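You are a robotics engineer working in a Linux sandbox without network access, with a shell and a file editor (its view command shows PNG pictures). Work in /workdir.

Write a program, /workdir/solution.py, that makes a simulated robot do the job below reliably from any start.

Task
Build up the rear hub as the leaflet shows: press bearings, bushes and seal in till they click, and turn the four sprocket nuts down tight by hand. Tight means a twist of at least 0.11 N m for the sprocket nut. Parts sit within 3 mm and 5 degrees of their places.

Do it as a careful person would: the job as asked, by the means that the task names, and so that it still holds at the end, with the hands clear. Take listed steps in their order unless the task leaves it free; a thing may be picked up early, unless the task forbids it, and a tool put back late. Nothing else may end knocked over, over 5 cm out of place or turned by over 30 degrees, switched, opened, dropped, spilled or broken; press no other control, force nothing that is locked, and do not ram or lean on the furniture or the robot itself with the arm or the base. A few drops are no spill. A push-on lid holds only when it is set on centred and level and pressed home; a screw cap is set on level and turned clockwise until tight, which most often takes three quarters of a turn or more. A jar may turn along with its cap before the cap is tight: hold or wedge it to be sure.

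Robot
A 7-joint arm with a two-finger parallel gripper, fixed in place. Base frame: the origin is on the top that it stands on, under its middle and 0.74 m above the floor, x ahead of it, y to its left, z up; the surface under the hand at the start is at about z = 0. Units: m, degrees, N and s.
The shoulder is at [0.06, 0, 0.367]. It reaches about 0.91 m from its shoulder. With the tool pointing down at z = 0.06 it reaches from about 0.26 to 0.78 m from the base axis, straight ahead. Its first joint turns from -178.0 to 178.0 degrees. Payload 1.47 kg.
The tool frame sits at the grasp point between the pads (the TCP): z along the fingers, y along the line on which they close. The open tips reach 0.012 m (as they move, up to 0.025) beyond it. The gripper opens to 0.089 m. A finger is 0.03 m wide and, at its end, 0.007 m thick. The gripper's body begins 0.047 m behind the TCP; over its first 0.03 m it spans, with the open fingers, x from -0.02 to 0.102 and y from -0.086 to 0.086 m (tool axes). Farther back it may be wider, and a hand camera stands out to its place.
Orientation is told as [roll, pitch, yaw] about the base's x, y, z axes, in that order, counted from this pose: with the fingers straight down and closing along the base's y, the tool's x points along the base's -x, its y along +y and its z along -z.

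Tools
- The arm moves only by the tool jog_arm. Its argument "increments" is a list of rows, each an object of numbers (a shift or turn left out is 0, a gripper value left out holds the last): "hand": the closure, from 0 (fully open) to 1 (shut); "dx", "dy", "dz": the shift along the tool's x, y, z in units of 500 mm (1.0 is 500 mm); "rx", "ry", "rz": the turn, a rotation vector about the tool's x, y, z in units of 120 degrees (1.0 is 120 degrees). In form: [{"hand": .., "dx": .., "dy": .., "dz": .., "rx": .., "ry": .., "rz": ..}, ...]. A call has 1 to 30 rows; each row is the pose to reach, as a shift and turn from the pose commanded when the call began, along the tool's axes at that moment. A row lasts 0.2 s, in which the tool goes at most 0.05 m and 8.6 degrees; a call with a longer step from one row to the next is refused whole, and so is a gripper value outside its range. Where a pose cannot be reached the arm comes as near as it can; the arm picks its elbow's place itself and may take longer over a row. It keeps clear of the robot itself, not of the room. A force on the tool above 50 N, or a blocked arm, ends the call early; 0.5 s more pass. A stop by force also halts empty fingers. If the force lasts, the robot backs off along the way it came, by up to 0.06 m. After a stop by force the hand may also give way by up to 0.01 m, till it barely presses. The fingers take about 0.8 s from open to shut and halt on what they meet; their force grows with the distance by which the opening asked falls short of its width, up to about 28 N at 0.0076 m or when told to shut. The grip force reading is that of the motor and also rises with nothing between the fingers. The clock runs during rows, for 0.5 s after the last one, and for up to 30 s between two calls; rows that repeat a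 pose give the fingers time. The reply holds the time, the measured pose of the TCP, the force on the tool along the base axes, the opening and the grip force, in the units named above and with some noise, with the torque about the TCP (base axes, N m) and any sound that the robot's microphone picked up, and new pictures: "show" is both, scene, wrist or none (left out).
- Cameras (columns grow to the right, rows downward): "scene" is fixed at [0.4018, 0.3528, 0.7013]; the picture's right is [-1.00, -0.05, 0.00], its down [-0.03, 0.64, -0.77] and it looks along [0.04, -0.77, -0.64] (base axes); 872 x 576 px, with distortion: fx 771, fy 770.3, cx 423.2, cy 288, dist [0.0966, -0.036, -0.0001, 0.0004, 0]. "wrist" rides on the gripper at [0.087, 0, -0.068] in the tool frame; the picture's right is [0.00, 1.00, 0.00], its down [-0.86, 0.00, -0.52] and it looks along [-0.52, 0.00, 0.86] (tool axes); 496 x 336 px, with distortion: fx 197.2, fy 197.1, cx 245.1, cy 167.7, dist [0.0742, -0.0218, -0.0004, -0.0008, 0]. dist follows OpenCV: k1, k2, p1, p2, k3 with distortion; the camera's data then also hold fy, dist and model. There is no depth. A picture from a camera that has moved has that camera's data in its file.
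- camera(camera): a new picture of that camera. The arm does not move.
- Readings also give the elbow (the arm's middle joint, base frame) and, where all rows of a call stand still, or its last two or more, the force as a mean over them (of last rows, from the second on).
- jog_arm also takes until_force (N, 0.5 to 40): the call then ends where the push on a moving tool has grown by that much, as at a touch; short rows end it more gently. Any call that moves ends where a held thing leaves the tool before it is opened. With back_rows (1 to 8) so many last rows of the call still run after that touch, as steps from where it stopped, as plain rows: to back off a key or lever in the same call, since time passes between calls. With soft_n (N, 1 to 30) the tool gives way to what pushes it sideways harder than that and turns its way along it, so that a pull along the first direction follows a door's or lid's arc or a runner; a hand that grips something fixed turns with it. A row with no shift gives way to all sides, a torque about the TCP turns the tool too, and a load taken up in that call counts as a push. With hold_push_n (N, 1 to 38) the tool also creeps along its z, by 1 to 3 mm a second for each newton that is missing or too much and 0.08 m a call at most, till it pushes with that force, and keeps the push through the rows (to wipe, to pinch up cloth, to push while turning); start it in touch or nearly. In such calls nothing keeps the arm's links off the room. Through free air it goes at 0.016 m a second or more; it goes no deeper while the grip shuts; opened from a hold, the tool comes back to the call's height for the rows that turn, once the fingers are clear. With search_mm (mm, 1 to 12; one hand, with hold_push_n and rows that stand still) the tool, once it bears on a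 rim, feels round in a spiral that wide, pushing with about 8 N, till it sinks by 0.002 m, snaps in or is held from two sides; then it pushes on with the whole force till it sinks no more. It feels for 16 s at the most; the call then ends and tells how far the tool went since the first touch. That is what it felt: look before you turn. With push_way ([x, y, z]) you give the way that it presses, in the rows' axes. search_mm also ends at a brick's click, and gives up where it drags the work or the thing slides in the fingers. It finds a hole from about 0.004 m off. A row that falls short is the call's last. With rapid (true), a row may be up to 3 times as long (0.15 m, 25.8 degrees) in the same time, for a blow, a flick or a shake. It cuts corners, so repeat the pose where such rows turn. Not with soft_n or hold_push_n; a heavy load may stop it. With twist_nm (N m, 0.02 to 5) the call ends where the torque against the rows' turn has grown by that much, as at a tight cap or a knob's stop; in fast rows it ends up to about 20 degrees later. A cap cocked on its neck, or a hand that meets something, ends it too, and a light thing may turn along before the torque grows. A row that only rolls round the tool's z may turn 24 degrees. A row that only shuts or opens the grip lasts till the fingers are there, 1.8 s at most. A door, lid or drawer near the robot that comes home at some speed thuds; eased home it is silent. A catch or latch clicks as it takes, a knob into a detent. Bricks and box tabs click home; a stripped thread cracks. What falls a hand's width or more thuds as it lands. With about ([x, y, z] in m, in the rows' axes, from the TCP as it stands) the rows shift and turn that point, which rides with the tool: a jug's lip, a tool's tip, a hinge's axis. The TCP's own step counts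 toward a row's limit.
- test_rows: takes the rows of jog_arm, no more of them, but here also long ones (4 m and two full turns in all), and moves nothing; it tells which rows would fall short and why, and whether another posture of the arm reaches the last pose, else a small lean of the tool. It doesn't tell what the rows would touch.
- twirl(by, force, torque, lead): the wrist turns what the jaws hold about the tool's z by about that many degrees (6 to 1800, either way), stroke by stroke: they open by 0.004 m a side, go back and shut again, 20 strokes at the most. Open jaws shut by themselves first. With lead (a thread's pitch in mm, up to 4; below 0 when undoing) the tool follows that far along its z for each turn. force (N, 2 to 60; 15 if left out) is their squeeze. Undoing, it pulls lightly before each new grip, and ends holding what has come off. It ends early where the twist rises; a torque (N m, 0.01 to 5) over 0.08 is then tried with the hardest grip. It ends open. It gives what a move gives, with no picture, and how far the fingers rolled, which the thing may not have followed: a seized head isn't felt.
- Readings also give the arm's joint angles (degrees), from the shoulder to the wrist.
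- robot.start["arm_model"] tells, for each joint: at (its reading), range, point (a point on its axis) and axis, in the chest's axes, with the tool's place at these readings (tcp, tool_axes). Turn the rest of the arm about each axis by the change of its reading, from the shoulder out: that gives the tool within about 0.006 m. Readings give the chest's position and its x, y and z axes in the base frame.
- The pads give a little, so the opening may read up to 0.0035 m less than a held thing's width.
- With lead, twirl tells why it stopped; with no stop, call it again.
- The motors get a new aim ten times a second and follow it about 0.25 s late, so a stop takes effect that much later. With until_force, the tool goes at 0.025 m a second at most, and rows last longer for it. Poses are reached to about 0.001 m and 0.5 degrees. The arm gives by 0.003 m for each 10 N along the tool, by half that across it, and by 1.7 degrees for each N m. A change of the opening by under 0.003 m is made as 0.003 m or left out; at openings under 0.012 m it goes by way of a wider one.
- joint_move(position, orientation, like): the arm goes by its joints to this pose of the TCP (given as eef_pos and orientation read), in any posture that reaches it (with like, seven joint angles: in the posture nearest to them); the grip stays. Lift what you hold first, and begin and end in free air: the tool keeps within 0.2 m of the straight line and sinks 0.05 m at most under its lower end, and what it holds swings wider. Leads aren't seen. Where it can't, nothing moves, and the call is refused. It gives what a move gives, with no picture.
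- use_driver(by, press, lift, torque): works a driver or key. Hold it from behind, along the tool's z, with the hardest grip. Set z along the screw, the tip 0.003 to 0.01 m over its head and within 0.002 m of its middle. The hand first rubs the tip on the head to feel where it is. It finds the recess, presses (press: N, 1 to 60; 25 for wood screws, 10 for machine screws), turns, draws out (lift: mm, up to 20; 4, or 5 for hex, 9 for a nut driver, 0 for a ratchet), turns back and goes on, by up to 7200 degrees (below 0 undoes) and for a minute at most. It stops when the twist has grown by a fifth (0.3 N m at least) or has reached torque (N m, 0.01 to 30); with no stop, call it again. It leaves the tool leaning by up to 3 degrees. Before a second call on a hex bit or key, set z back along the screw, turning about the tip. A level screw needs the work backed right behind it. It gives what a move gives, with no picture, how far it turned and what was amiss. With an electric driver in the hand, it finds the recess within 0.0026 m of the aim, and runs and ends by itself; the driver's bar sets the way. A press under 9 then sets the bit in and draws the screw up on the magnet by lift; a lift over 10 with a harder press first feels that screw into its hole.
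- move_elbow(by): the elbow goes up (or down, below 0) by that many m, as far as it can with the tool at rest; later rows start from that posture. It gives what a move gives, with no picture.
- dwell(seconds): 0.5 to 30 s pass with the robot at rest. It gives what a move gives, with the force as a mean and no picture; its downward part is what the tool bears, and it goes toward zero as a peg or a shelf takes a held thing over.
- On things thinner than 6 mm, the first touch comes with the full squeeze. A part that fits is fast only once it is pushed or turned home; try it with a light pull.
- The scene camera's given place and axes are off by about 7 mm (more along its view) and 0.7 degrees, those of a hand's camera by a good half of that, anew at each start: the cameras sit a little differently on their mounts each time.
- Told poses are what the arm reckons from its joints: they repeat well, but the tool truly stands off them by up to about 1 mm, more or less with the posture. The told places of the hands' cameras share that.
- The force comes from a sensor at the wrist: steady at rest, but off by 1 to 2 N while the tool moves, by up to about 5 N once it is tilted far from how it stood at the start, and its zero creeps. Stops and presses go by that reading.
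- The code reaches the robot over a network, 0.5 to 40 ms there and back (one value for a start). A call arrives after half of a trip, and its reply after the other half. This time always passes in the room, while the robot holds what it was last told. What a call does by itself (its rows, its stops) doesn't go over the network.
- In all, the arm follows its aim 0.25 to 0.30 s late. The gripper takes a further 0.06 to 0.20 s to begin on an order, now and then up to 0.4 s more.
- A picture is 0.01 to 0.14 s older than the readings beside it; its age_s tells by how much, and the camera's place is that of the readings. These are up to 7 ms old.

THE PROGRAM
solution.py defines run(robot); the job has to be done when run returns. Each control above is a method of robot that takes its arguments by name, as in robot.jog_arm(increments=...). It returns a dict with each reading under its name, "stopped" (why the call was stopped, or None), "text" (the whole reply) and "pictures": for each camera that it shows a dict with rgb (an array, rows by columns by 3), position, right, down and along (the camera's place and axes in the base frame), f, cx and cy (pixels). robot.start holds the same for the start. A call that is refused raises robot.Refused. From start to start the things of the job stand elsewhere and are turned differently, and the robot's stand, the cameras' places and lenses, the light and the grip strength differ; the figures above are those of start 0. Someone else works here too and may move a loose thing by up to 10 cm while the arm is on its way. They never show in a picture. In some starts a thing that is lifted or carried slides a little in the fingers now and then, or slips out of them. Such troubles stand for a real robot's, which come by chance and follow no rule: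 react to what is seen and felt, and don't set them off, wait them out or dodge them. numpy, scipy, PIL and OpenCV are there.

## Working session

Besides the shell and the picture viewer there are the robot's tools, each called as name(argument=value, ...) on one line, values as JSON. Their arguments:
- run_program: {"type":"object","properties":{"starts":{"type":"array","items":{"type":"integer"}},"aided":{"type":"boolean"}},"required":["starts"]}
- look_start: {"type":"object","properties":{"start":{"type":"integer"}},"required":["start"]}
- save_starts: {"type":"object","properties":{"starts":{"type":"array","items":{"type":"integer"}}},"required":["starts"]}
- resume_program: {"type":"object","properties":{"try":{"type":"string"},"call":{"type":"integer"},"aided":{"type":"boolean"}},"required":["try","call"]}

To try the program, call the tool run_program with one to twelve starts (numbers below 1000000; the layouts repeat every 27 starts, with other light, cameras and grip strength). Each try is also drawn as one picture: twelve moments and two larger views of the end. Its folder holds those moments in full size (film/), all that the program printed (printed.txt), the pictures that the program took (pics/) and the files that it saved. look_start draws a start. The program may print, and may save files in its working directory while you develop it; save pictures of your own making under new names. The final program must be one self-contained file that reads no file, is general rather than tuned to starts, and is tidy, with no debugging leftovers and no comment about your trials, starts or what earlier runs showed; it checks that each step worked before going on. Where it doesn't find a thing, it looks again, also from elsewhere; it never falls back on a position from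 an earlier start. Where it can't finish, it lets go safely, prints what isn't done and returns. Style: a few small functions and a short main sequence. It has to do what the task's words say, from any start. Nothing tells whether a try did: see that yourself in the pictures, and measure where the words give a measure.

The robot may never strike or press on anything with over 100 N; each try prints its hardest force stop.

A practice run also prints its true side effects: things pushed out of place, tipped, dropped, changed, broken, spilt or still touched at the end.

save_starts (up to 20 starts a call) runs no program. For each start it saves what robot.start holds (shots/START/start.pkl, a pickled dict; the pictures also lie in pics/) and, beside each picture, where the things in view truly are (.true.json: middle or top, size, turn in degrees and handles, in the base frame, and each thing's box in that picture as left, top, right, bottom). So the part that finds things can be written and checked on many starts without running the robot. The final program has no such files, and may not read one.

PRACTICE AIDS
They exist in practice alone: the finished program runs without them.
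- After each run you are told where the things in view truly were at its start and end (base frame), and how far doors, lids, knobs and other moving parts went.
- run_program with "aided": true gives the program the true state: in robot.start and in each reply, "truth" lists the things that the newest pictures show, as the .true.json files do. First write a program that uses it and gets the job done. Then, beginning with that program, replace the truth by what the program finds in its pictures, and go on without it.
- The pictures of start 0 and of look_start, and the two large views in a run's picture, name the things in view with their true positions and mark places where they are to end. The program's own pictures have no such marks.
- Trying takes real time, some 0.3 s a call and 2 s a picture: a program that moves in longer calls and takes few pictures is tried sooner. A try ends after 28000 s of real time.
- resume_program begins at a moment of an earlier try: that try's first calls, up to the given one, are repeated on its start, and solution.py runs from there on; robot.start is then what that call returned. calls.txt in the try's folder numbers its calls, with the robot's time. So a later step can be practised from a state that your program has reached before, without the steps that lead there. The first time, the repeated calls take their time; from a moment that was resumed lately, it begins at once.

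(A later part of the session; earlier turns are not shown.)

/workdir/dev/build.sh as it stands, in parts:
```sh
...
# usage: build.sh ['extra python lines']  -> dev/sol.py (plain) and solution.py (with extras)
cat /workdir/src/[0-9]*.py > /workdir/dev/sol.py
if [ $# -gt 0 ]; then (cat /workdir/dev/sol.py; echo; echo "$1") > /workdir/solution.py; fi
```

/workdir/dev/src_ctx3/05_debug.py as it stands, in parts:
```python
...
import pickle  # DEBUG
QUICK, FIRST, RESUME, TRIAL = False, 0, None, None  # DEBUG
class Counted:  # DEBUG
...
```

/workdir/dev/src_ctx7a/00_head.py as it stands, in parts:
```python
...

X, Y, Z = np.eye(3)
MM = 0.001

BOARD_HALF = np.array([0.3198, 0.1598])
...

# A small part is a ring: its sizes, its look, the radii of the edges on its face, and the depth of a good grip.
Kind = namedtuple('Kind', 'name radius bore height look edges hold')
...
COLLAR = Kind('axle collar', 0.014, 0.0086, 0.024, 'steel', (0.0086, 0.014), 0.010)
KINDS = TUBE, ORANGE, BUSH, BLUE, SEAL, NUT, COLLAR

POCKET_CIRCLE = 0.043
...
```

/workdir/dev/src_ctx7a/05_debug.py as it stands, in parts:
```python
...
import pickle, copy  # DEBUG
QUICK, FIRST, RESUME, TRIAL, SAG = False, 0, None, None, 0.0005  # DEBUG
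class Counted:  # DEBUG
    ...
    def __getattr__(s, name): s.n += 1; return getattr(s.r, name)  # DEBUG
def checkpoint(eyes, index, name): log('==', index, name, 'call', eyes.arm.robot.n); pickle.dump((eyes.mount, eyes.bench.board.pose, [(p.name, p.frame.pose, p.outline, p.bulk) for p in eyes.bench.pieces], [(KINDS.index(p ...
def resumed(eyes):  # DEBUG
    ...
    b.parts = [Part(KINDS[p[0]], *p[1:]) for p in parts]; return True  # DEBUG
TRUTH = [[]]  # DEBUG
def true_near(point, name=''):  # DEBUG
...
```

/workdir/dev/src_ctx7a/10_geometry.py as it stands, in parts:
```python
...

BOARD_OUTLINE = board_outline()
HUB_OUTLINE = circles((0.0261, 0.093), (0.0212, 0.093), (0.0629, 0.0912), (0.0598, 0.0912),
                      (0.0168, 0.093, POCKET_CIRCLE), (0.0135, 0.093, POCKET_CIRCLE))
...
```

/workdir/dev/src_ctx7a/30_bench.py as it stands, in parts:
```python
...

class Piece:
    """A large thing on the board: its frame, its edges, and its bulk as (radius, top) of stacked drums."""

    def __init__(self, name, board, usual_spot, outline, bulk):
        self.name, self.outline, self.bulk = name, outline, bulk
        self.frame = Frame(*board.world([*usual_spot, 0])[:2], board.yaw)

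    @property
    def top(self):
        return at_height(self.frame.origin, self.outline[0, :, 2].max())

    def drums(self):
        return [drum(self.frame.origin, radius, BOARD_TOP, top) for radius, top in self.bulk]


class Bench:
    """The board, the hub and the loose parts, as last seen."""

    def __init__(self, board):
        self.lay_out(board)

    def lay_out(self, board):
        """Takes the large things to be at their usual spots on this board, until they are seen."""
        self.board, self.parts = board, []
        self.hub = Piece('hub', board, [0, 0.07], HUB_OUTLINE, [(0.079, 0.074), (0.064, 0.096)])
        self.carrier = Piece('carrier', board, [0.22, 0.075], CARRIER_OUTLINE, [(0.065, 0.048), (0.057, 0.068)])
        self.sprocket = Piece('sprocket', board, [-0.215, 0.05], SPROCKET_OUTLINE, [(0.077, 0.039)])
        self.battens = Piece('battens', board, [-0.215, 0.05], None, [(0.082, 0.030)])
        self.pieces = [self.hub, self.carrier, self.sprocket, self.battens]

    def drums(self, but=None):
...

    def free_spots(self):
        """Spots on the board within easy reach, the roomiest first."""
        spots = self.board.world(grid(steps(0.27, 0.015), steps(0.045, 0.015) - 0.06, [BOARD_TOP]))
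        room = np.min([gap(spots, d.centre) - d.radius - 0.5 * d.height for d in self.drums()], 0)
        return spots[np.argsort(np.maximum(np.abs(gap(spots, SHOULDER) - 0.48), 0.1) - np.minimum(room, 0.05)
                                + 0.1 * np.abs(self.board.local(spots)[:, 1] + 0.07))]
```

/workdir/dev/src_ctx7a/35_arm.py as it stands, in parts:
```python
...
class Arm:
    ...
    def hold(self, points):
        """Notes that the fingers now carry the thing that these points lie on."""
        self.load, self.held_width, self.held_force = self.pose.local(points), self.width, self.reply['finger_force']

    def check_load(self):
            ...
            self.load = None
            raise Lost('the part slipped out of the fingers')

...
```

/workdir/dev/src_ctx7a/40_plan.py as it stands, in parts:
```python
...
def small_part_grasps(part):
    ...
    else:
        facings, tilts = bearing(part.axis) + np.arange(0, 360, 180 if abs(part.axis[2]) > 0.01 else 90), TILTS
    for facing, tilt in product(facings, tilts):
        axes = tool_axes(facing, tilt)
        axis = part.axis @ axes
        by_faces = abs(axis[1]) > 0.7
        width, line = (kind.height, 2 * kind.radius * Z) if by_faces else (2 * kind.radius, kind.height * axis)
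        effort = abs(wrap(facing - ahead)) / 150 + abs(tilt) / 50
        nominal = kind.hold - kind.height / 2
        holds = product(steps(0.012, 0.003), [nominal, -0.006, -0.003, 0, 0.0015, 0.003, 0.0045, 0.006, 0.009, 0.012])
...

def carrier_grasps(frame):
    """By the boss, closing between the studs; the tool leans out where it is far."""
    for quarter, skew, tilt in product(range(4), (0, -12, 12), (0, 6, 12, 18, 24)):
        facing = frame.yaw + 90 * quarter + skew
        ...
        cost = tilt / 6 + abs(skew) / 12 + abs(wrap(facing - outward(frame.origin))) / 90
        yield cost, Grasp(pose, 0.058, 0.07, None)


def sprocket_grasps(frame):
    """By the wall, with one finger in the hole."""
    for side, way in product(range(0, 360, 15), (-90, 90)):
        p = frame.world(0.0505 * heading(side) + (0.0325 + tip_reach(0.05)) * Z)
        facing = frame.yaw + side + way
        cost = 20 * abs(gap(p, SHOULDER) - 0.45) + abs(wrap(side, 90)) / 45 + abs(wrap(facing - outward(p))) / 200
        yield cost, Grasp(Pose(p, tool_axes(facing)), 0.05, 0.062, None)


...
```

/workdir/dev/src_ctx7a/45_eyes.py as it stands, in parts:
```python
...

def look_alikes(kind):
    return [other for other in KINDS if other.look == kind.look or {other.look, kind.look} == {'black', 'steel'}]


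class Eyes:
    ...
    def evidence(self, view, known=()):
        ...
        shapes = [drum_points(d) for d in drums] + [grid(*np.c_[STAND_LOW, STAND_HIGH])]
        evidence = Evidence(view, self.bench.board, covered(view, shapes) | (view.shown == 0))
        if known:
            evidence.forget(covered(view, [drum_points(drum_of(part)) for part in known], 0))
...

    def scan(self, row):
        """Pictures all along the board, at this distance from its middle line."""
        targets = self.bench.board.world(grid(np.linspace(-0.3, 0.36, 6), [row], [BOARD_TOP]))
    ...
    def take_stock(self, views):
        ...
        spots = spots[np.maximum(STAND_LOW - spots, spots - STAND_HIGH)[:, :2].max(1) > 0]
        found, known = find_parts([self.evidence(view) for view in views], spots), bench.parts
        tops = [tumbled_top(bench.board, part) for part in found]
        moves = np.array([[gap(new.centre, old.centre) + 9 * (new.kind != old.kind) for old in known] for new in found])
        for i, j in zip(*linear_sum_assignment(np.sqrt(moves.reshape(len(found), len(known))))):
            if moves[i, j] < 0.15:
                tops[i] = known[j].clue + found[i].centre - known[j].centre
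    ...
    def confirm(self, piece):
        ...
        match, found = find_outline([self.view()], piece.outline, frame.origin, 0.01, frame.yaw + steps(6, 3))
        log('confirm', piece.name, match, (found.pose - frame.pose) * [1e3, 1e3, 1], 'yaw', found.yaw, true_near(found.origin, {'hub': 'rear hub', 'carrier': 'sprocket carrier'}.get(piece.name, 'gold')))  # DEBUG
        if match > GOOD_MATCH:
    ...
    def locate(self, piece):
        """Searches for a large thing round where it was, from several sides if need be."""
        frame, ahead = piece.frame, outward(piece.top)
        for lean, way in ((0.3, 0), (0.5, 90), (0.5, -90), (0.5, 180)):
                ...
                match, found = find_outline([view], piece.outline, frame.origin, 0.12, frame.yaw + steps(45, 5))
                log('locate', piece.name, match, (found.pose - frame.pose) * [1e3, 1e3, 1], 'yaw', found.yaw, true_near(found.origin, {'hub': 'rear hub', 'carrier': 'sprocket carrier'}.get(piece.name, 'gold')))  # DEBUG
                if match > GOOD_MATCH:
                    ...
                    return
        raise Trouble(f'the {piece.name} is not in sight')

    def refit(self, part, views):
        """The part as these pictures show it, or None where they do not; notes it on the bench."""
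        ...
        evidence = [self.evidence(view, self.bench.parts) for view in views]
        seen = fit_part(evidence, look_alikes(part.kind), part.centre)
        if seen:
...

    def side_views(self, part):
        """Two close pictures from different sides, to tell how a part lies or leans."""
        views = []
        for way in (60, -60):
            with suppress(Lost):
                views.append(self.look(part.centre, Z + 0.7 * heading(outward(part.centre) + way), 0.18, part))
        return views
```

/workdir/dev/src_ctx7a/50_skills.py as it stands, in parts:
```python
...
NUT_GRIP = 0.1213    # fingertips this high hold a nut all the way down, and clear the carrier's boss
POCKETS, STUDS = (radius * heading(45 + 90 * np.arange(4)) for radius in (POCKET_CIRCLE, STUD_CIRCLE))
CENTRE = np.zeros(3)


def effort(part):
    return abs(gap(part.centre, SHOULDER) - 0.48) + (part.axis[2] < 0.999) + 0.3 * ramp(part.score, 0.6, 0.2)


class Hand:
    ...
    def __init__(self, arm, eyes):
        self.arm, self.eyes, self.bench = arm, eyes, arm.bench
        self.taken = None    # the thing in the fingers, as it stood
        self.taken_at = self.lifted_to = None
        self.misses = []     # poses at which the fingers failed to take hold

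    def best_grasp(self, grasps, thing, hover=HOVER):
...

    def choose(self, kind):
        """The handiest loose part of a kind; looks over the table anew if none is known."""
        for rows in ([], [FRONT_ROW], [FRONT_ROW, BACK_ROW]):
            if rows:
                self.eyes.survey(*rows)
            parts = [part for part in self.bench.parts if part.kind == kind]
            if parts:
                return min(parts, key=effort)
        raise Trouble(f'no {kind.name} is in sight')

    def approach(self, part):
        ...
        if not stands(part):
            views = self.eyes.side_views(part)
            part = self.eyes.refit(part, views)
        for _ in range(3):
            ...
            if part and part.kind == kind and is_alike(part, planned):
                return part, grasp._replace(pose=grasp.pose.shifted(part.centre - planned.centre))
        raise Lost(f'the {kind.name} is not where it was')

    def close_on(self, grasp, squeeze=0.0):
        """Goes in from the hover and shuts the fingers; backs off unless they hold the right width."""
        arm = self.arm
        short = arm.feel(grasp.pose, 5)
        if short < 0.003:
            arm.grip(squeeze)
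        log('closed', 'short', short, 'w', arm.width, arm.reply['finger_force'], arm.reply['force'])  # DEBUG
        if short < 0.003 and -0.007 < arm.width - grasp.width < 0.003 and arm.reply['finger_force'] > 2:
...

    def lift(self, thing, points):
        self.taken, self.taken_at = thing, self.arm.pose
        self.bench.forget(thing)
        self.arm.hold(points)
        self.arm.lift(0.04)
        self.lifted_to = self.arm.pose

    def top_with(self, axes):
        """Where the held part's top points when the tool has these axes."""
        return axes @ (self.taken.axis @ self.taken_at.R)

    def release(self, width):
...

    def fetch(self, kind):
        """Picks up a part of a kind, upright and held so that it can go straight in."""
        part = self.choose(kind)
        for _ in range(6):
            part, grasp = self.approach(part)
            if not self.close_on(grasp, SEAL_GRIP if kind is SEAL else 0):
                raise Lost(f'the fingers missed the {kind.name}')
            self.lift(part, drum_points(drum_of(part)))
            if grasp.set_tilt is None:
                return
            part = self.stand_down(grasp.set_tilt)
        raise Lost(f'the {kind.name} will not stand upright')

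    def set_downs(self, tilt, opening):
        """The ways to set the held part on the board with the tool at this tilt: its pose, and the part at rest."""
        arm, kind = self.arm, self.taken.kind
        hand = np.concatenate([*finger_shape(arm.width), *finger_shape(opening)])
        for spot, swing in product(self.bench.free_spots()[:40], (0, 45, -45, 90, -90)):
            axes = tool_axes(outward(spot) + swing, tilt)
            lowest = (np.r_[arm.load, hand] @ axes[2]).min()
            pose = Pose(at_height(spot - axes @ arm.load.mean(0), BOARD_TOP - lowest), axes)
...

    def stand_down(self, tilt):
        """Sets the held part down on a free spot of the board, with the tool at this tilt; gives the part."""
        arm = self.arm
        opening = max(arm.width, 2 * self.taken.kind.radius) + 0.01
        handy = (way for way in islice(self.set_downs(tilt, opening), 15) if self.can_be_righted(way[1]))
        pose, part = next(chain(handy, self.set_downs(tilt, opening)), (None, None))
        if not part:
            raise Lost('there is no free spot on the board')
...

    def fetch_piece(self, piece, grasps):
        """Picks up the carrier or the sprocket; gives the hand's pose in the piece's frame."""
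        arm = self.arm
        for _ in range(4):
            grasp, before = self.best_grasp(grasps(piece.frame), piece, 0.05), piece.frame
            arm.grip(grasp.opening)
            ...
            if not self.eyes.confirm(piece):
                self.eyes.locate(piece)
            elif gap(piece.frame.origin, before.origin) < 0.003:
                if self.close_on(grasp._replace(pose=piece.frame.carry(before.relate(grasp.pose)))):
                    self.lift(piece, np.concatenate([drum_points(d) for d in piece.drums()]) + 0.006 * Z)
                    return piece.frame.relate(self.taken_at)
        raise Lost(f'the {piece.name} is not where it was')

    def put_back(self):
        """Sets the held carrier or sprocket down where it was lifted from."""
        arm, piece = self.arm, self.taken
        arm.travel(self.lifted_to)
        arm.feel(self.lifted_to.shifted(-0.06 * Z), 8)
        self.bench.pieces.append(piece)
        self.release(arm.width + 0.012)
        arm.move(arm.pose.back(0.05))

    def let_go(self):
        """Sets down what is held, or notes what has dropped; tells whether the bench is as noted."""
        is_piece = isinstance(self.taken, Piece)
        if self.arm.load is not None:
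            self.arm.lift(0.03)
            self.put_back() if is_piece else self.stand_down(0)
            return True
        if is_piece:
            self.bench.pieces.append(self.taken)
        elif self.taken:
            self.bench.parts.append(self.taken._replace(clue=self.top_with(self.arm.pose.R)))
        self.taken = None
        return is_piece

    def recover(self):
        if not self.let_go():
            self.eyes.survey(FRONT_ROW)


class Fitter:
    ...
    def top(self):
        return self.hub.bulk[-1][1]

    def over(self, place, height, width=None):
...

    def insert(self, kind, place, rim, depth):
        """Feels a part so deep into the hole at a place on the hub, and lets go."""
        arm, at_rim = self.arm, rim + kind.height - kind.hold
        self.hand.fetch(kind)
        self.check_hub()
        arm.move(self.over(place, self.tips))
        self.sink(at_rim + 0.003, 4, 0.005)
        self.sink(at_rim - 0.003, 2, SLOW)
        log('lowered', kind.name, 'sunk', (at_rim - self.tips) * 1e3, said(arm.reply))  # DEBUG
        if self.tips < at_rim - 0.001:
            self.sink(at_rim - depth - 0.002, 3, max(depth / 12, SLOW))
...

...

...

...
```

View /workdir/dev/o.png

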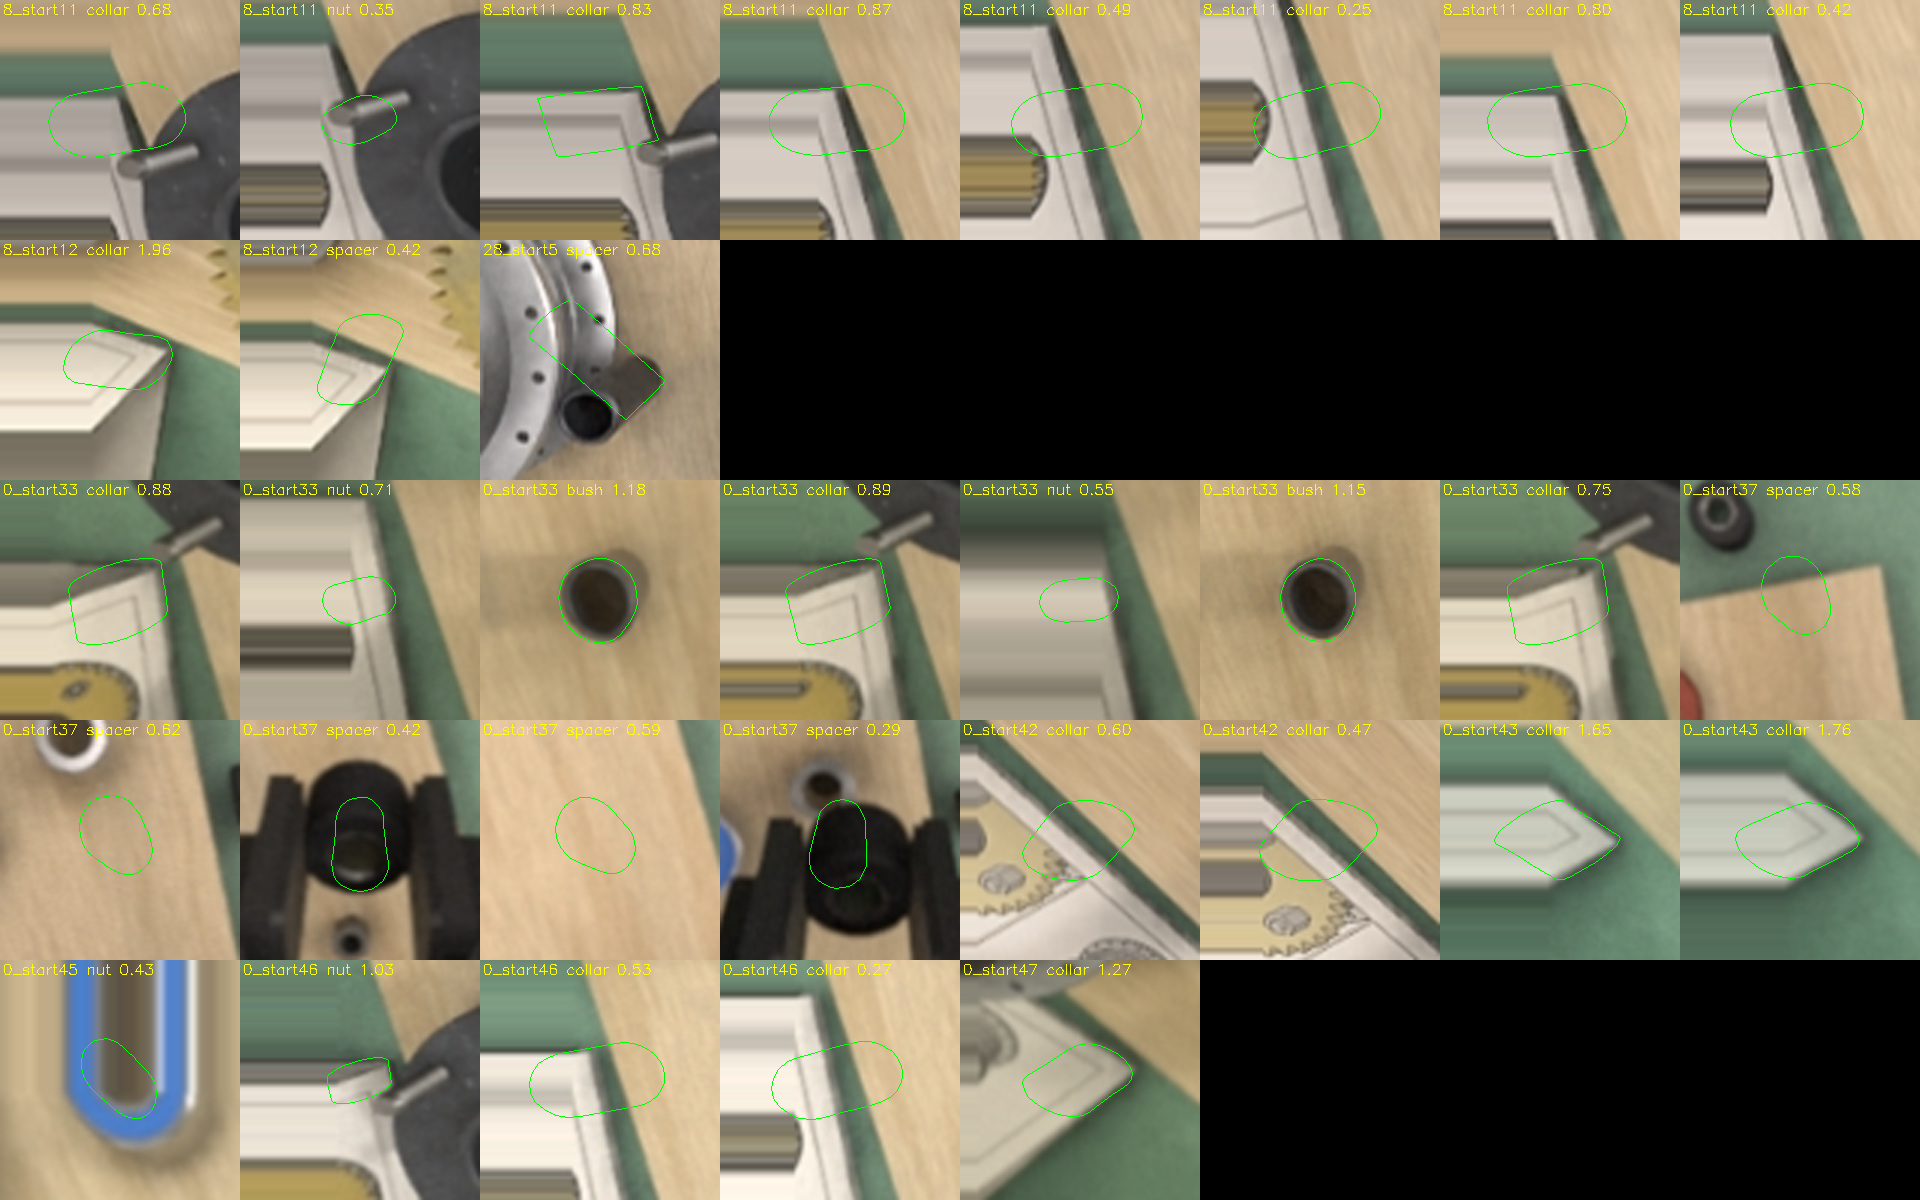

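```bash
cd /workdir/dev; W=200 ./lg.sh 030_start44 0 9999 | grep -B12 -m1 "cannot get" | cut -c1-200; sed -n 1,25p t_dry.py | cut -c1-200; cat > t_reach.py <<'EOF'
from crop import *
import sol
sol.log=lambda *a:None
st=pickle.load(open('/workdir/shots/17/start.pkl','rb'))
class R: start=st; Refused=Exception
bench=Bench(Frame(0,-2,0)); arm=Arm(R,bench); print(arm.limits)
for r in (0.82,0.84,0.85,0.86,0.87,0.88):
    for kind,axis,z in ((BUSH,Z,0.01),(BUSH,X,0.0123),(BUSH,Y,0.0123),(NUT,Z,0.0055),(SEAL,Z,0.004),(SEAL,Z,0.022)):
        part=Part(kind,np.array([r+0.06,0,z]),axis,1)
        try:
            g=first_that_fits(arm,list(small_part_grasps(part)),part); print(r,kind.name,axis,'tilt',np.degrees(np.arcsin(g.pose.R[2,0])).round(),g.pose.local(part.centre),arm.solve(g.pose).round())
        except Lost: print(r,kind.name,axis,'NO')
EOF
python t_reach.py
```

```text
 236.7 grasp [-0.009 0. 0.0219] facing 15.0 tilt 30.0 0.0376 30
 247.2 refit 1 drive bush [0.512 -0.6698 0.01] tilt 0 to 0 score 0.90 [-1. 0.1 0.] [true e bush off [-1. 0.2 0.] tilt 0 yaw 35.0]
 252.0 closed short 0.0005 w 0.0 23.2 [0.3, -0.1, 0.4]
 254.7 AGAIN the fingers missed the drive bush
 264.7 blue bearing [0.4634 -0.5262 0.025] tilt 0 to 0 score 0.49
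 264.7 dust seal [0.5463 -0.5924 0.022] tilt 0 to 0 score 0.74
 264.7 sprocket nut [0.0533 -0.281 0.0092] tilt 90 to -130 score 0.93
 264.7 axle collar [0.3101 -0.523 0.03] tilt 0 to 0 score 1.08
 264.7 drive bush [0.5089 -0.7314 0.01] tilt 0 to 0 score 1.13
 264.7 sprocket nut [0.1147 -0.3814 0.0055] tilt 180 to -180 score 1.28
 264.7 sprocket nut [0.2056 -0.3554 0.0235] tilt 0 to 0 score 1.33
 264.7 sprocket nut [0.1668 -0.307 0.0235] tilt 0 to 0 score 1.05
 264.7 AGAIN the fingers cannot get at the part
from fake import *
import traceback
def dry(k):
    T,B=truth(k); b=Bench(B); arm=FakeArm(FakeRobot(k),b); msgs=[]
    g=lambda n:[t for t in T if n in t['name']][0]
    for p,n in ((b.hub,'rear hub'),(b.carrier,'sprocket carrier'),(b.sprocket,'gold')): p.frame=Frame(*g(n)['centre'][:2],g(n)['yaw'])
    for t in T:
        if t['name'] in NAMES:
            kind=NAMES[t['name']]; c=np.array(t['centre']); tl=t['tilt']
            out=B.local(c); out=B.axes@unit(out-np.clip(out,[*-BOARD_HALF,-1],[*BOARD_HALF,1])+1e-9)
            ax=Z if tl in (0,180) else heading(t["yaw"]+90+(45 if k==17 and kind is NUT else 0)) if tl==90 else np.cos(np.radians(tl))*Z+np.sin(np.radians(tl))*out
            if tl in (0,180,90): c[2]=(BOARD_TOP if off_board(B,c)<0 else 0)+(kind.radius if tl==90 else kind.height/2)
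            p=Part(kind,c,ax,1); p=with_top(p,tumbled_top(B,p)); b.parts.append(p)
            if tl in (0,180) and (p.axis[2]<0)!=(tl==180): msgs.append('WRONG TOP '+kind.name)
    class E(Eyes):
        def view(s): return None
        def confirm(s,p): return True
        def refit(s,p,v): return p
    eyes=E(arm); arm.reply=dict(arm.reply,finger_force=28,stopped=None)
    class H(Hand):
        def close_on(s,grasp,squeeze=0):
            arm.move(grasp.pose); arm.width=grasp.width
            if grasp.set_tilt is not None: msgs.append('%.0f>%d'%(np.degrees(np.arcsin(grasp.pose.R[2,0])),grasp.set_tilt))
            return True
    class F(Fitter):
[[-175.  175.]
 [-116.  118.]
 [-175.  175.]
 [  -3.  181.]
 [-175.  175.]
 [ -95.  178.]
 [-175.  175.]]
0.82 drive bush [0. 0. 1.] tilt 30.0 [-0.006   0.      0.0204] [-0. 88. -0. 34.  0. 28.  0.]
0.82 drive bush [1. 0. 0.] tilt 30.0 [ 0.     -0.      0.0204] [-0. 85. -0. 41.  0. 25.  0.]
0.82 drive bush [0. 1. 0.] tilt 30.0 [-0.     0.     0.022] [-0. 84. -0. 42.  0. 24.  0.]
0.82 sprocket nut [0. 0. 1.] tilt 30.0 [-0.009  -0.      0.0235] [-0. 90. -0. 32.  0. 29.  0.]
0.82 dust seal [0. 0. 1.] tilt 40.0 [-0.012  -0.      0.0215] [-0. 83. -0. 50.  0.  6.  0.]
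0.82 dust seal [0. 0. 1.] tilt 30.0 [ 0.     -0.      0.0185] [-0. 83. -0. 42.  0. 25.  0.]
0.84 drive bush [0. 0. 1.] tilt 40.0 [-0.006  -0.      0.0204] [-0. 91. -0. 35.  0. 14.  0.]
0.84 drive bush [1. 0. 0.] tilt 40.0 [-0.003   0.      0.0204] [-0. 89. -0. 38.  0. 12.  0.]
0.84 drive bush [0. 1. 0.] tilt 40.0 [ 0.     -0.      0.0235] [-0. 87. -0. 43.  0. 10.  0.]
0.84 sprocket nut [0. 0. 1.] tilt 50.0 [-0.012  0.     0.022] [-0. 91. -0. 43.  0. -4.  0.]
0.84 dust seal [0. 0. 1.] tilt 50.0 [-0.012  -0.      0.0215] [-0. 91. -0. 42.  0. -4.  0.]
0.84 dust seal [0. 0. 1.] tilt 40.0 [-0.009  -0.      0.0185] [-0. 90. -0. 35.  0. 15.  0.]
0.85 drive bush [0. 0. 1.] tilt 50.0 [-0.009  -0.      0.0204] [-0. 96. -0. 32.  0.  2.  0.]
0.85 drive bush [1. 0. 0.] tilt 45.0 [-0.003  -0.      0.0204] [-0. 95. -0. 32.  0.  8.  0.]
0.85 drive bush [0. 1. 0.] tilt 45.0 [-0.      0.      0.0235] [-0. 91. -0. 38.  0.  5.  0.]
0.85 sprocket nut [0. 0. 1.] NO
0.85 dust seal [0. 0. 1.] NO
0.85 dust seal [0. 0. 1.] tilt 50.0 [-0.009  -0.      0.0185] [-0. 93. -0. 36.  0.  1.  0.]
0.86 drive bush [0. 0. 1.] NO
0.86 drive bush [1. 0. 0.] NO
0.86 drive bush [0. 1. 0.] tilt 55.0 [-0.009 -0.     0.028] [-0. 99. -0. 30.  0. -4. -0.]
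0.86 sprocket nut [0. 0. 1.] NO
0.86 dust seal [0. 0. 1.] NO
0.86 dust seal [0. 0. 1.] NO
0.87 drive bush [0. 0. 1.] NO
0.87 drive bush [1. 0. 0.] NO
0.87 drive bush [0. 1. 0.] NO
0.87 sprocket nut [0. 0. 1.] NO
0.87 dust seal [0. 0. 1.] NO
0.87 dust seal [0. 0. 1.] NO
0.88 drive bush [0. 0. 1.] NO
0.88 drive bush [1. 0. 0.] NO
0.88 drive bush [0. 1. 0.] NO
0.88 sprocket nut [0. 0. 1.] NO
0.88 dust seal [0. 0. 1.] NO
0.88 dust seal [0. 0. 1.] NO
```

```bash
cd /workdir/dev; cat > t_reach2.py <<'EOF'
from crop import *
st=pickle.load(open('/workdir/shots/17/start.pkl','rb'))
class R: start=st; Refused=Exception
bench=Bench(Frame(0,-2,0)); arm=Arm(R,bench)
for j4 in (10,15,20,24,27,30,35):
    pose,piv,_=arm.forward(np.array([0,90,0,j4,0,0,0.])); print(j4,np.linalg.norm(piv[5]-piv[1]))
part=Part(BUSH,np.array([0.92,0,0.01]),Z,1)
for cost,g in sorted(small_part_grasps(part),key=lambda e:np.linalg.norm(e[1].pose.back(.3).p-[.06,0,.367]))[:400:2]:
    room=bench.clearance(g.pose.world(fingers(g))).min()
    if room>0.0005: 
        j=arm.solve(g.pose); print('%.1f'%cost,'tilt',np.degrees(np.arcsin(g.pose.R[2,0])).round(),g.pose.local(part.centre),'room %.4f'%room,j, j is not None and arm.room(j,fingers(g)))
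EOF
python t_reach2.py | head -30
```

```text
10 0.6448166307691635
15 0.6473658369657191
20 0.6486911952471419
24 0.6488685011732097
27 0.6484861838122894
30 0.6476624519513231
35 0.6453103487776586
8.3 tilt 60.0 [-0.003  -0.      0.0249] room 0.0006 None False
8.3 tilt 60.0 [-0.003  -0.      0.0249] room 0.0006 None False
8.5 tilt 60.0 [-0.006   0.      0.0249] room 0.0032 None False
8.5 tilt 60.0 [-0.006   0.      0.0249] room 0.0032 None False
8.8 tilt 60.0 [-0.009  -0.      0.0249] room 0.0058 None False
8.8 tilt 60.0 [-0.009  -0.      0.0249] room 0.0058 None False
9.0 tilt 60.0 [-0.012   0.      0.0249] room 0.0084 None False
9.0 tilt 60.0 [-0.012   0.      0.0249] room 0.0084 None False
7.9 tilt 60.0 [-0.006   0.      0.0234] room 0.0025 None False
8.1 tilt 60.0 [-0.009  -0.      0.0234] room 0.0051 None False
8.4 tilt 60.0 [-0.012   0.      0.0234] room 0.0077 None False
7.2 tilt 60.0 [-0.006   0.      0.0219] room 0.0017 None False
7.5 tilt 60.0 [-0.009  -0.      0.0219] room 0.0043 None False
7.7 tilt 60.0 [-0.012   0.      0.0219] room 0.0069 None False
6.8 tilt 60.0 [-0.006   0.      0.0204] room 0.0010 None False
7.0 tilt 60.0 [-0.009  -0.      0.0204] room 0.0036 None False
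7.7 tilt 60.0 [-0.012   0.      0.0204] room 0.0062 None False
7.0 tilt 60.0 [-0.009  -0.      0.0189] room 0.0028 None False
7.7 tilt 60.0 [-0.012   0.      0.0189] room 0.0054 None False
7.1 tilt 60.0 [-0.009  -0.      0.0159] room 0.0013 None False
7.7 tilt 60.0 [-0.012   0.      0.0159] room 0.0039 None False
8.4 tilt 60.0 [-0.003  -0.      0.0249] room 0.0006 None False
8.4 tilt 60.0 [-0.003  -0.      0.0249] room 0.0006 None False
```

```bash
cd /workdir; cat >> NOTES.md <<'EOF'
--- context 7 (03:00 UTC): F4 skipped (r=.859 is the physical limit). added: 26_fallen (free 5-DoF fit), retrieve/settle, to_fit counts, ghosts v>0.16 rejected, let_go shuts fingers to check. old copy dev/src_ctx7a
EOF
python - <<'EOF'
def edit(name, *pairs):
    p='/workdir/src/'+name; s=open(p).read()
    for a,b in pairs:
        assert s.count(a)==1,(name,a,s.count(a)); s=s.replace(a,b)
    open(p,'w').write(s)

edit('00_head.py',
("# A small part is a ring:","# A part is a ring:"),
("""KINDS = TUBE, ORANGE, BUSH, BLUE, SEAL, NUT, COLLAR
""","""CARRIER = Kind('carrier', 0.064, 0.0239, 0.029, 'iron', (), None)
SPROCKET = Kind('sprocket', 0.0755, 0.0297, 0.006, 'gold', (), None)
LEAFLET = [TUBE, ORANGE, *[BUSH] * 4, CARRIER, BLUE, SEAL, SPROCKET, *[NUT] * 4, COLLAR]
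"""),
("""X, Y, Z = np.eye(3)
""","""X, Y, Z = np.eye(3)
CENTRE = np.zeros(3)
"""))

edit('10_geometry.py',
("""BOARD_OUTLINE = board_outline()
""","""POCKETS, STUDS = (radius * heading(45 + 90 * np.arange(4)) for radius in (POCKET_CIRCLE, STUD_CIRCLE))
BOARD_OUTLINE = board_outline()
"""))

edit('25_parts.py',
("""    def __init__(self, view, board, hidden):
        self.view, self.board = view, board
        self.maps, self.known = look_maps(view, board, hidden), np.ones(hidden.shape, np.float32)
""","""    def __init__(self, view, board, maps, hidden):
        self.view, self.board, self.maps, self.known = view, board, maps, np.ones(hidden.shape, np.float32)
"""),
('"""What one wrist picture tells of small parts."""','"""What one wrist picture tells of loose parts."""'),
("""    return part if alone and part.score > 0.24 else None
""","""    before_leaflet = evidence[0].board.local(part.centre)[1] < BOARD_HALF[1]
    return part if alone and before_leaflet and part.score > 0.24 else None
"""),
("""def find_parts(evidence, spots):
    \"\"\"All small parts that the pictures show among these spots.\"\"\"
""","""def find_parts(evidence, kinds, spots):
    \"\"\"All small parts of these kinds that the pictures show among these spots.\"\"\"
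"""),
("""        for spot in likely_spots(evidence, looks[-1], spots):
""","""        alike = [kind for kind in kinds if kind.look in looks]
        for spot in likely_spots(evidence, looks[-1], spots) if alike else []:
"""),
("fit_part(evidence, [kind for kind in KINDS if kind.look in looks], spot)","fit_part(evidence, alike, spot)"))

open('/workdir/src/26_fallen.py','w').write('''# ---------------------------------------------------------------- finding what has fallen on other things

def plain_maps(view, board):
    """Like look_maps, for a part that may lie on the hub."""
    rgb = blur(view.rgb, 0.6)
    tints, light = tint(rgb), rgb.mean(2)
    wood = (off_board(board, ground_points(view, BOARD_TOP)) < 0) & (np.linalg.norm(tints - WOOD_TINT, axis=2) < 0.15)
    tints -= np.median(np.r_[tints[wood], [WOOD_TINT]], 0)
    light /= np.median(np.r_[light[wood], 140])
    red, blue = np.moveaxis(tints, 2, 0)
    grey = ramp(blue, 0.02, 0.1) * ramp(np.abs(red), 0.27, 0.2)
    like = {look: ramp(np.linalg.norm(tints - tone, axis=2), 0.4, 0.25) for look, tone in TINTS.items()}
    like.update(orange=np.maximum(like['orange'], grey / 2), blue=np.maximum(like['blue'], grey / 2),
                gold=ramp(red + blue, -0.04, -0.12) * ramp(np.abs(red), 0.2, 0.13),
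                iron=grey * ramp(light, 0.85, 0.65), black=ramp(light, 0.6, 0.3) * ramp(red, -0.27, -0.2),
                steel=np.maximum(grey, ramp(red + blue, -0.08, 0) * ramp(light, 0.85, 0.7) * ramp(red, 0.3, 0.15)))
    return {look: np.float32(2 * share - 1) for look, share in like.items()}


def leans(poses):
    """The turns of poses given as a place and the x and y of a rotation vector."""
    return turn(poses[:, 3:5] @ [X, Y], 1)


def fit_freely(evidence, kind, spots):
    """A part at any lean, with its middle near one of these spots."""
    def score(poses):
        return np.mean([e.support(kind, poses[:, :3], leans(poses) @ Z) for e in evidence], 0)

    strength = 0
    for e in evidence:
        size = kind.radius * e.view.lens[0, 0] / np.linalg.norm(spots.mean(0) - e.view.place)
        strength += sample(blur(np.maximum(e.maps[kind.look], 0), 0.7 * size), e.view.project(spots))
    turns = grid(steps(90, 22.5), steps(90, 22.5))
    poses = np.array([np.r_[pair] for pair in product(spots[np.argsort(-strength)[:120]], turns[gap(turns, Z) < 100])])
    fits = [climb(score, seed, [kind.radius / 8] * 3 + [8, 8]) for seed in poses[np.argsort(-score(poses))[:40:10]]]
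    support, pose = max(fits, key=lambda fit: fit[0])
    return Part(kind, pose[:3], leans(pose[None])[0] @ Z, support / (4 * kind.radius ** 2 / MM ** 2))


def fit_edges(views, outline, part):
    """Refines a large part's pose by an outline round its middle; gives the part and its turn about its axis."""
    def match(poses):
        points = outline[:, None] @ (leans(poses) @ turn(Z * poses[:, 5:], 1)).transpose(0, 2, 1) + poses[:, None, :3]
        seen = [(view, *view.project(points)) for view in views]
        return np.mean([view.edge_match(pixels, ahead - pixels).mean(1) for view, pixels, ahead in seen], 0)

    first = np.r_[part.centre, lean_of(part)[:2], 0]
    poses = first + grid(*[steps(0.002, 0.002)] * 2, steps(0.008, 0.002), *[steps(4, 4)] * 2, steps(44, 4))
    scores = np.concatenate([match(batch) for batch in np.array_split(poses, 20)])
    score, pose = climb(match, poses[scores.argmax()], [MM] * 3 + [2] * 3)
    return Part(part.kind, pose[:3], leans(pose[None])[0] @ Z, score), pose[5]


def lean_of(part):
    """The rotation vector that takes the vertical to a part's axis."""
    return np.cross(Z, part.axis) * np.degrees(1 / np.sinc(np.arccos(min(part.axis[2], 1)) / np.pi))


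''')

edit('30_bench.py',
('''class Piece:
    """A large thing on the board: its frame, its edges, and its bulk as (radius, top) of stacked drums."""

    def __init__(self, name, board, usual_spot, outline, bulk):
        self.name, self.outline, self.bulk = name, outline, bulk
        self.frame = Frame(*board.world([*usual_spot, 0])[:2], board.yaw)
''','''# The bulk of a large thing is a list of upright drums: place, radius and top.
HUB_BULK = [(CENTRE, 0.079, 0.074), (CENTRE, 0.064, 0.096), (CENTRE, 0.0125, HUB_TOP)]
MOUNTED_BULK = HUB_BULK + [(CENTRE, 0.065, 0.110), (CENTRE, 0.0295, BOSS_TOP), (CENTRE, 0.0137, BOSS_TOP),
                           *[(place, 0.004, 0.129) for place in STUDS]]
WHEEL_BULK = MOUNTED_BULK + [(CENTRE, 0.077, 0.116)]


class Piece:
    """A large thing on the board: its frame, edges and bulk; for a loose one also its kind and its middle's height."""

    def __init__(self, board, usual_spot, outline, bulk, kind=None, middle=None):
        self.outline, self.bulk, self.kind, self.middle = outline, bulk, kind, middle
        self.frame = Frame(*board.world([*usual_spot, 0])[:2], board.yaw)
'''),
('''    def drums(self):
        return [drum(self.frame.origin, radius, BOARD_TOP, top) for radius, top in self.bulk]
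''','''    @property
    def ring(self):
        return Part(self.kind, at_height(self.frame.origin, self.middle), Z, 1)

    def drums(self):
        return [drum(self.frame.world(place), radius, BOARD_TOP, top) for place, radius, top in self.bulk]

    def rest_at(self, centre):
        rise = centre[2] - self.middle
        self.frame, self.middle, self.outline = Frame(*centre[:2], self.frame.yaw), centre[2], self.outline + rise * Z
        self.bulk = [(place, radius, top + rise) for place, radius, top in self.bulk]
'''),
('''    def __init__(self, board):
        self.lay_out(board)
''','''    def __init__(self, board):
        self.to_fit = list(LEAFLET)
        self.lay_out(board)
'''),
('''        self.hub = Piece('hub', board, [0, 0.07], HUB_OUTLINE, [(0.079, 0.074), (0.064, 0.096)])
        self.carrier = Piece('carrier', board, [0.22, 0.075], CARRIER_OUTLINE, [(0.065, 0.048), (0.057, 0.068)])
        self.sprocket = Piece('sprocket', board, [-0.215, 0.05], SPROCKET_OUTLINE, [(0.077, 0.039)])
        self.battens = Piece('battens', board, [-0.215, 0.05], None, [(0.082, 0.030)])
        self.pieces = [self.hub, self.carrier, self.sprocket, self.battens]
''','''        self.hub = Piece(board, [0, 0.07], HUB_OUTLINE, HUB_BULK)
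        self.carrier = Piece(board, [0.22, 0.075], CARRIER_OUTLINE, [(CENTRE, 0.065, 0.048), (CENTRE, 0.057, 0.068)],
                             CARRIER, 0.0325)
        self.sprocket = Piece(board, [-0.215, 0.05], SPROCKET_OUTLINE, [(CENTRE, 0.077, 0.039)], SPROCKET, 0.035)
        battens = Piece(board, [-0.215, 0.05], None, [(CENTRE, 0.082, 0.030)])
        self.pieces = [self.hub, self.carrier, self.sprocket, battens]

    def loose(self, kind):
        return [part for part in self.parts if part.kind is kind]

    def kinds_left(self):
        return list(dict.fromkeys(self.to_fit))
'''),
('''    def free_spots(self):
        """Spots on the board within easy reach, the roomiest first."""
        spots = self.board.world(grid(steps(0.27, 0.015), steps(0.045, 0.015) - 0.06, [BOARD_TOP]))
        room = np.min([gap(spots, d.centre) - d.radius - 0.5 * d.height for d in self.drums()], 0)
        return spots[np.argsort(np.maximum(np.abs(gap(spots, SHOULDER) - 0.48), 0.1) - np.minimum(room, 0.05)
                                + 0.1 * np.abs(self.board.local(spots)[:, 1] + 0.07))]
''','''    def free_spots(self, radius):
        """Spots on the board for a thing of this radius, the roomiest within easy reach first."""
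        more = max(radius - 0.025, 0)
        spots = self.board.world(grid(steps(0.27 - more, 0.015), steps(0.045, 0.015) - 0.06 + more, [BOARD_TOP]))
        room = np.min([gap(spots, d.centre) - d.radius - 0.5 * d.height for d in self.drums()], 0) - more
        stand = np.maximum(STAND_LOW - spots, spots - STAND_HIGH)[:, :2].max(1) - more
        return spots[np.argsort(np.maximum(np.abs(gap(spots, SHOULDER) - 0.48), 0.1) - np.minimum(room, 0.05)
                                + 0.1 * np.abs(self.board.local(spots)[:, 1] + 0.07) + (np.minimum(room, stand) < 0.01))]
'''))

edit('40_plan.py',
("""        facings, tilts = bearing(part.axis) + np.arange(0, 360, 180 if abs(part.axis[2]) > 0.01 else 90), TILTS
""","""        facings, tilts = bearing(part.axis) + np.arange(0, 360, 15), TILTS
"""),
("""        by_faces = abs(axis[1]) > 0.7
""","""        by_faces = abs(axis[1]) > 0.99
        if abs(axis[1]) > 0.14 and not by_faces:
            continue
"""),
("""        effort = abs(wrap(facing - ahead)) / 150 + abs(tilt) / 50
""","""        effort = abs(wrap(facing - ahead)) / 150 + abs(tilt) / 50 + 20 * abs(axis[1]) * (not by_faces)
"""),
('''def carrier_grasps(frame):
    """By the boss, closing between the studs; the tool leans out where it is far."""
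''','''def carrier_grasps(piece):
    """By the boss, closing between the studs; the tool leans out where it is far."""
    frame = piece.frame
'''),
("Grasp(pose, 0.058, 0.07, None)","Grasp(pose, 0.058, 0.07, tilt)"),
('''def sprocket_grasps(frame):
    """By the wall, with one finger in the hole."""
    for side, way in product(range(0, 360, 15), (-90, 90)):
        p = frame.world(0.0505 * heading(side) + (0.0325 + tip_reach(0.05)) * Z)
        facing = frame.yaw + side + way
        cost = 20 * abs(gap(p, SHOULDER) - 0.45) + abs(wrap(side, 90)) / 45 + abs(wrap(facing - outward(p))) / 200
        yield cost, Grasp(Pose(p, tool_axes(facing)), 0.05, 0.062, None)
''','''def sprocket_grasps(piece):
    """By the wall, with one finger in the hole."""
    frame, depth = piece.frame, min(0.0025, piece.middle - BOARD_TOP - 0.0008)
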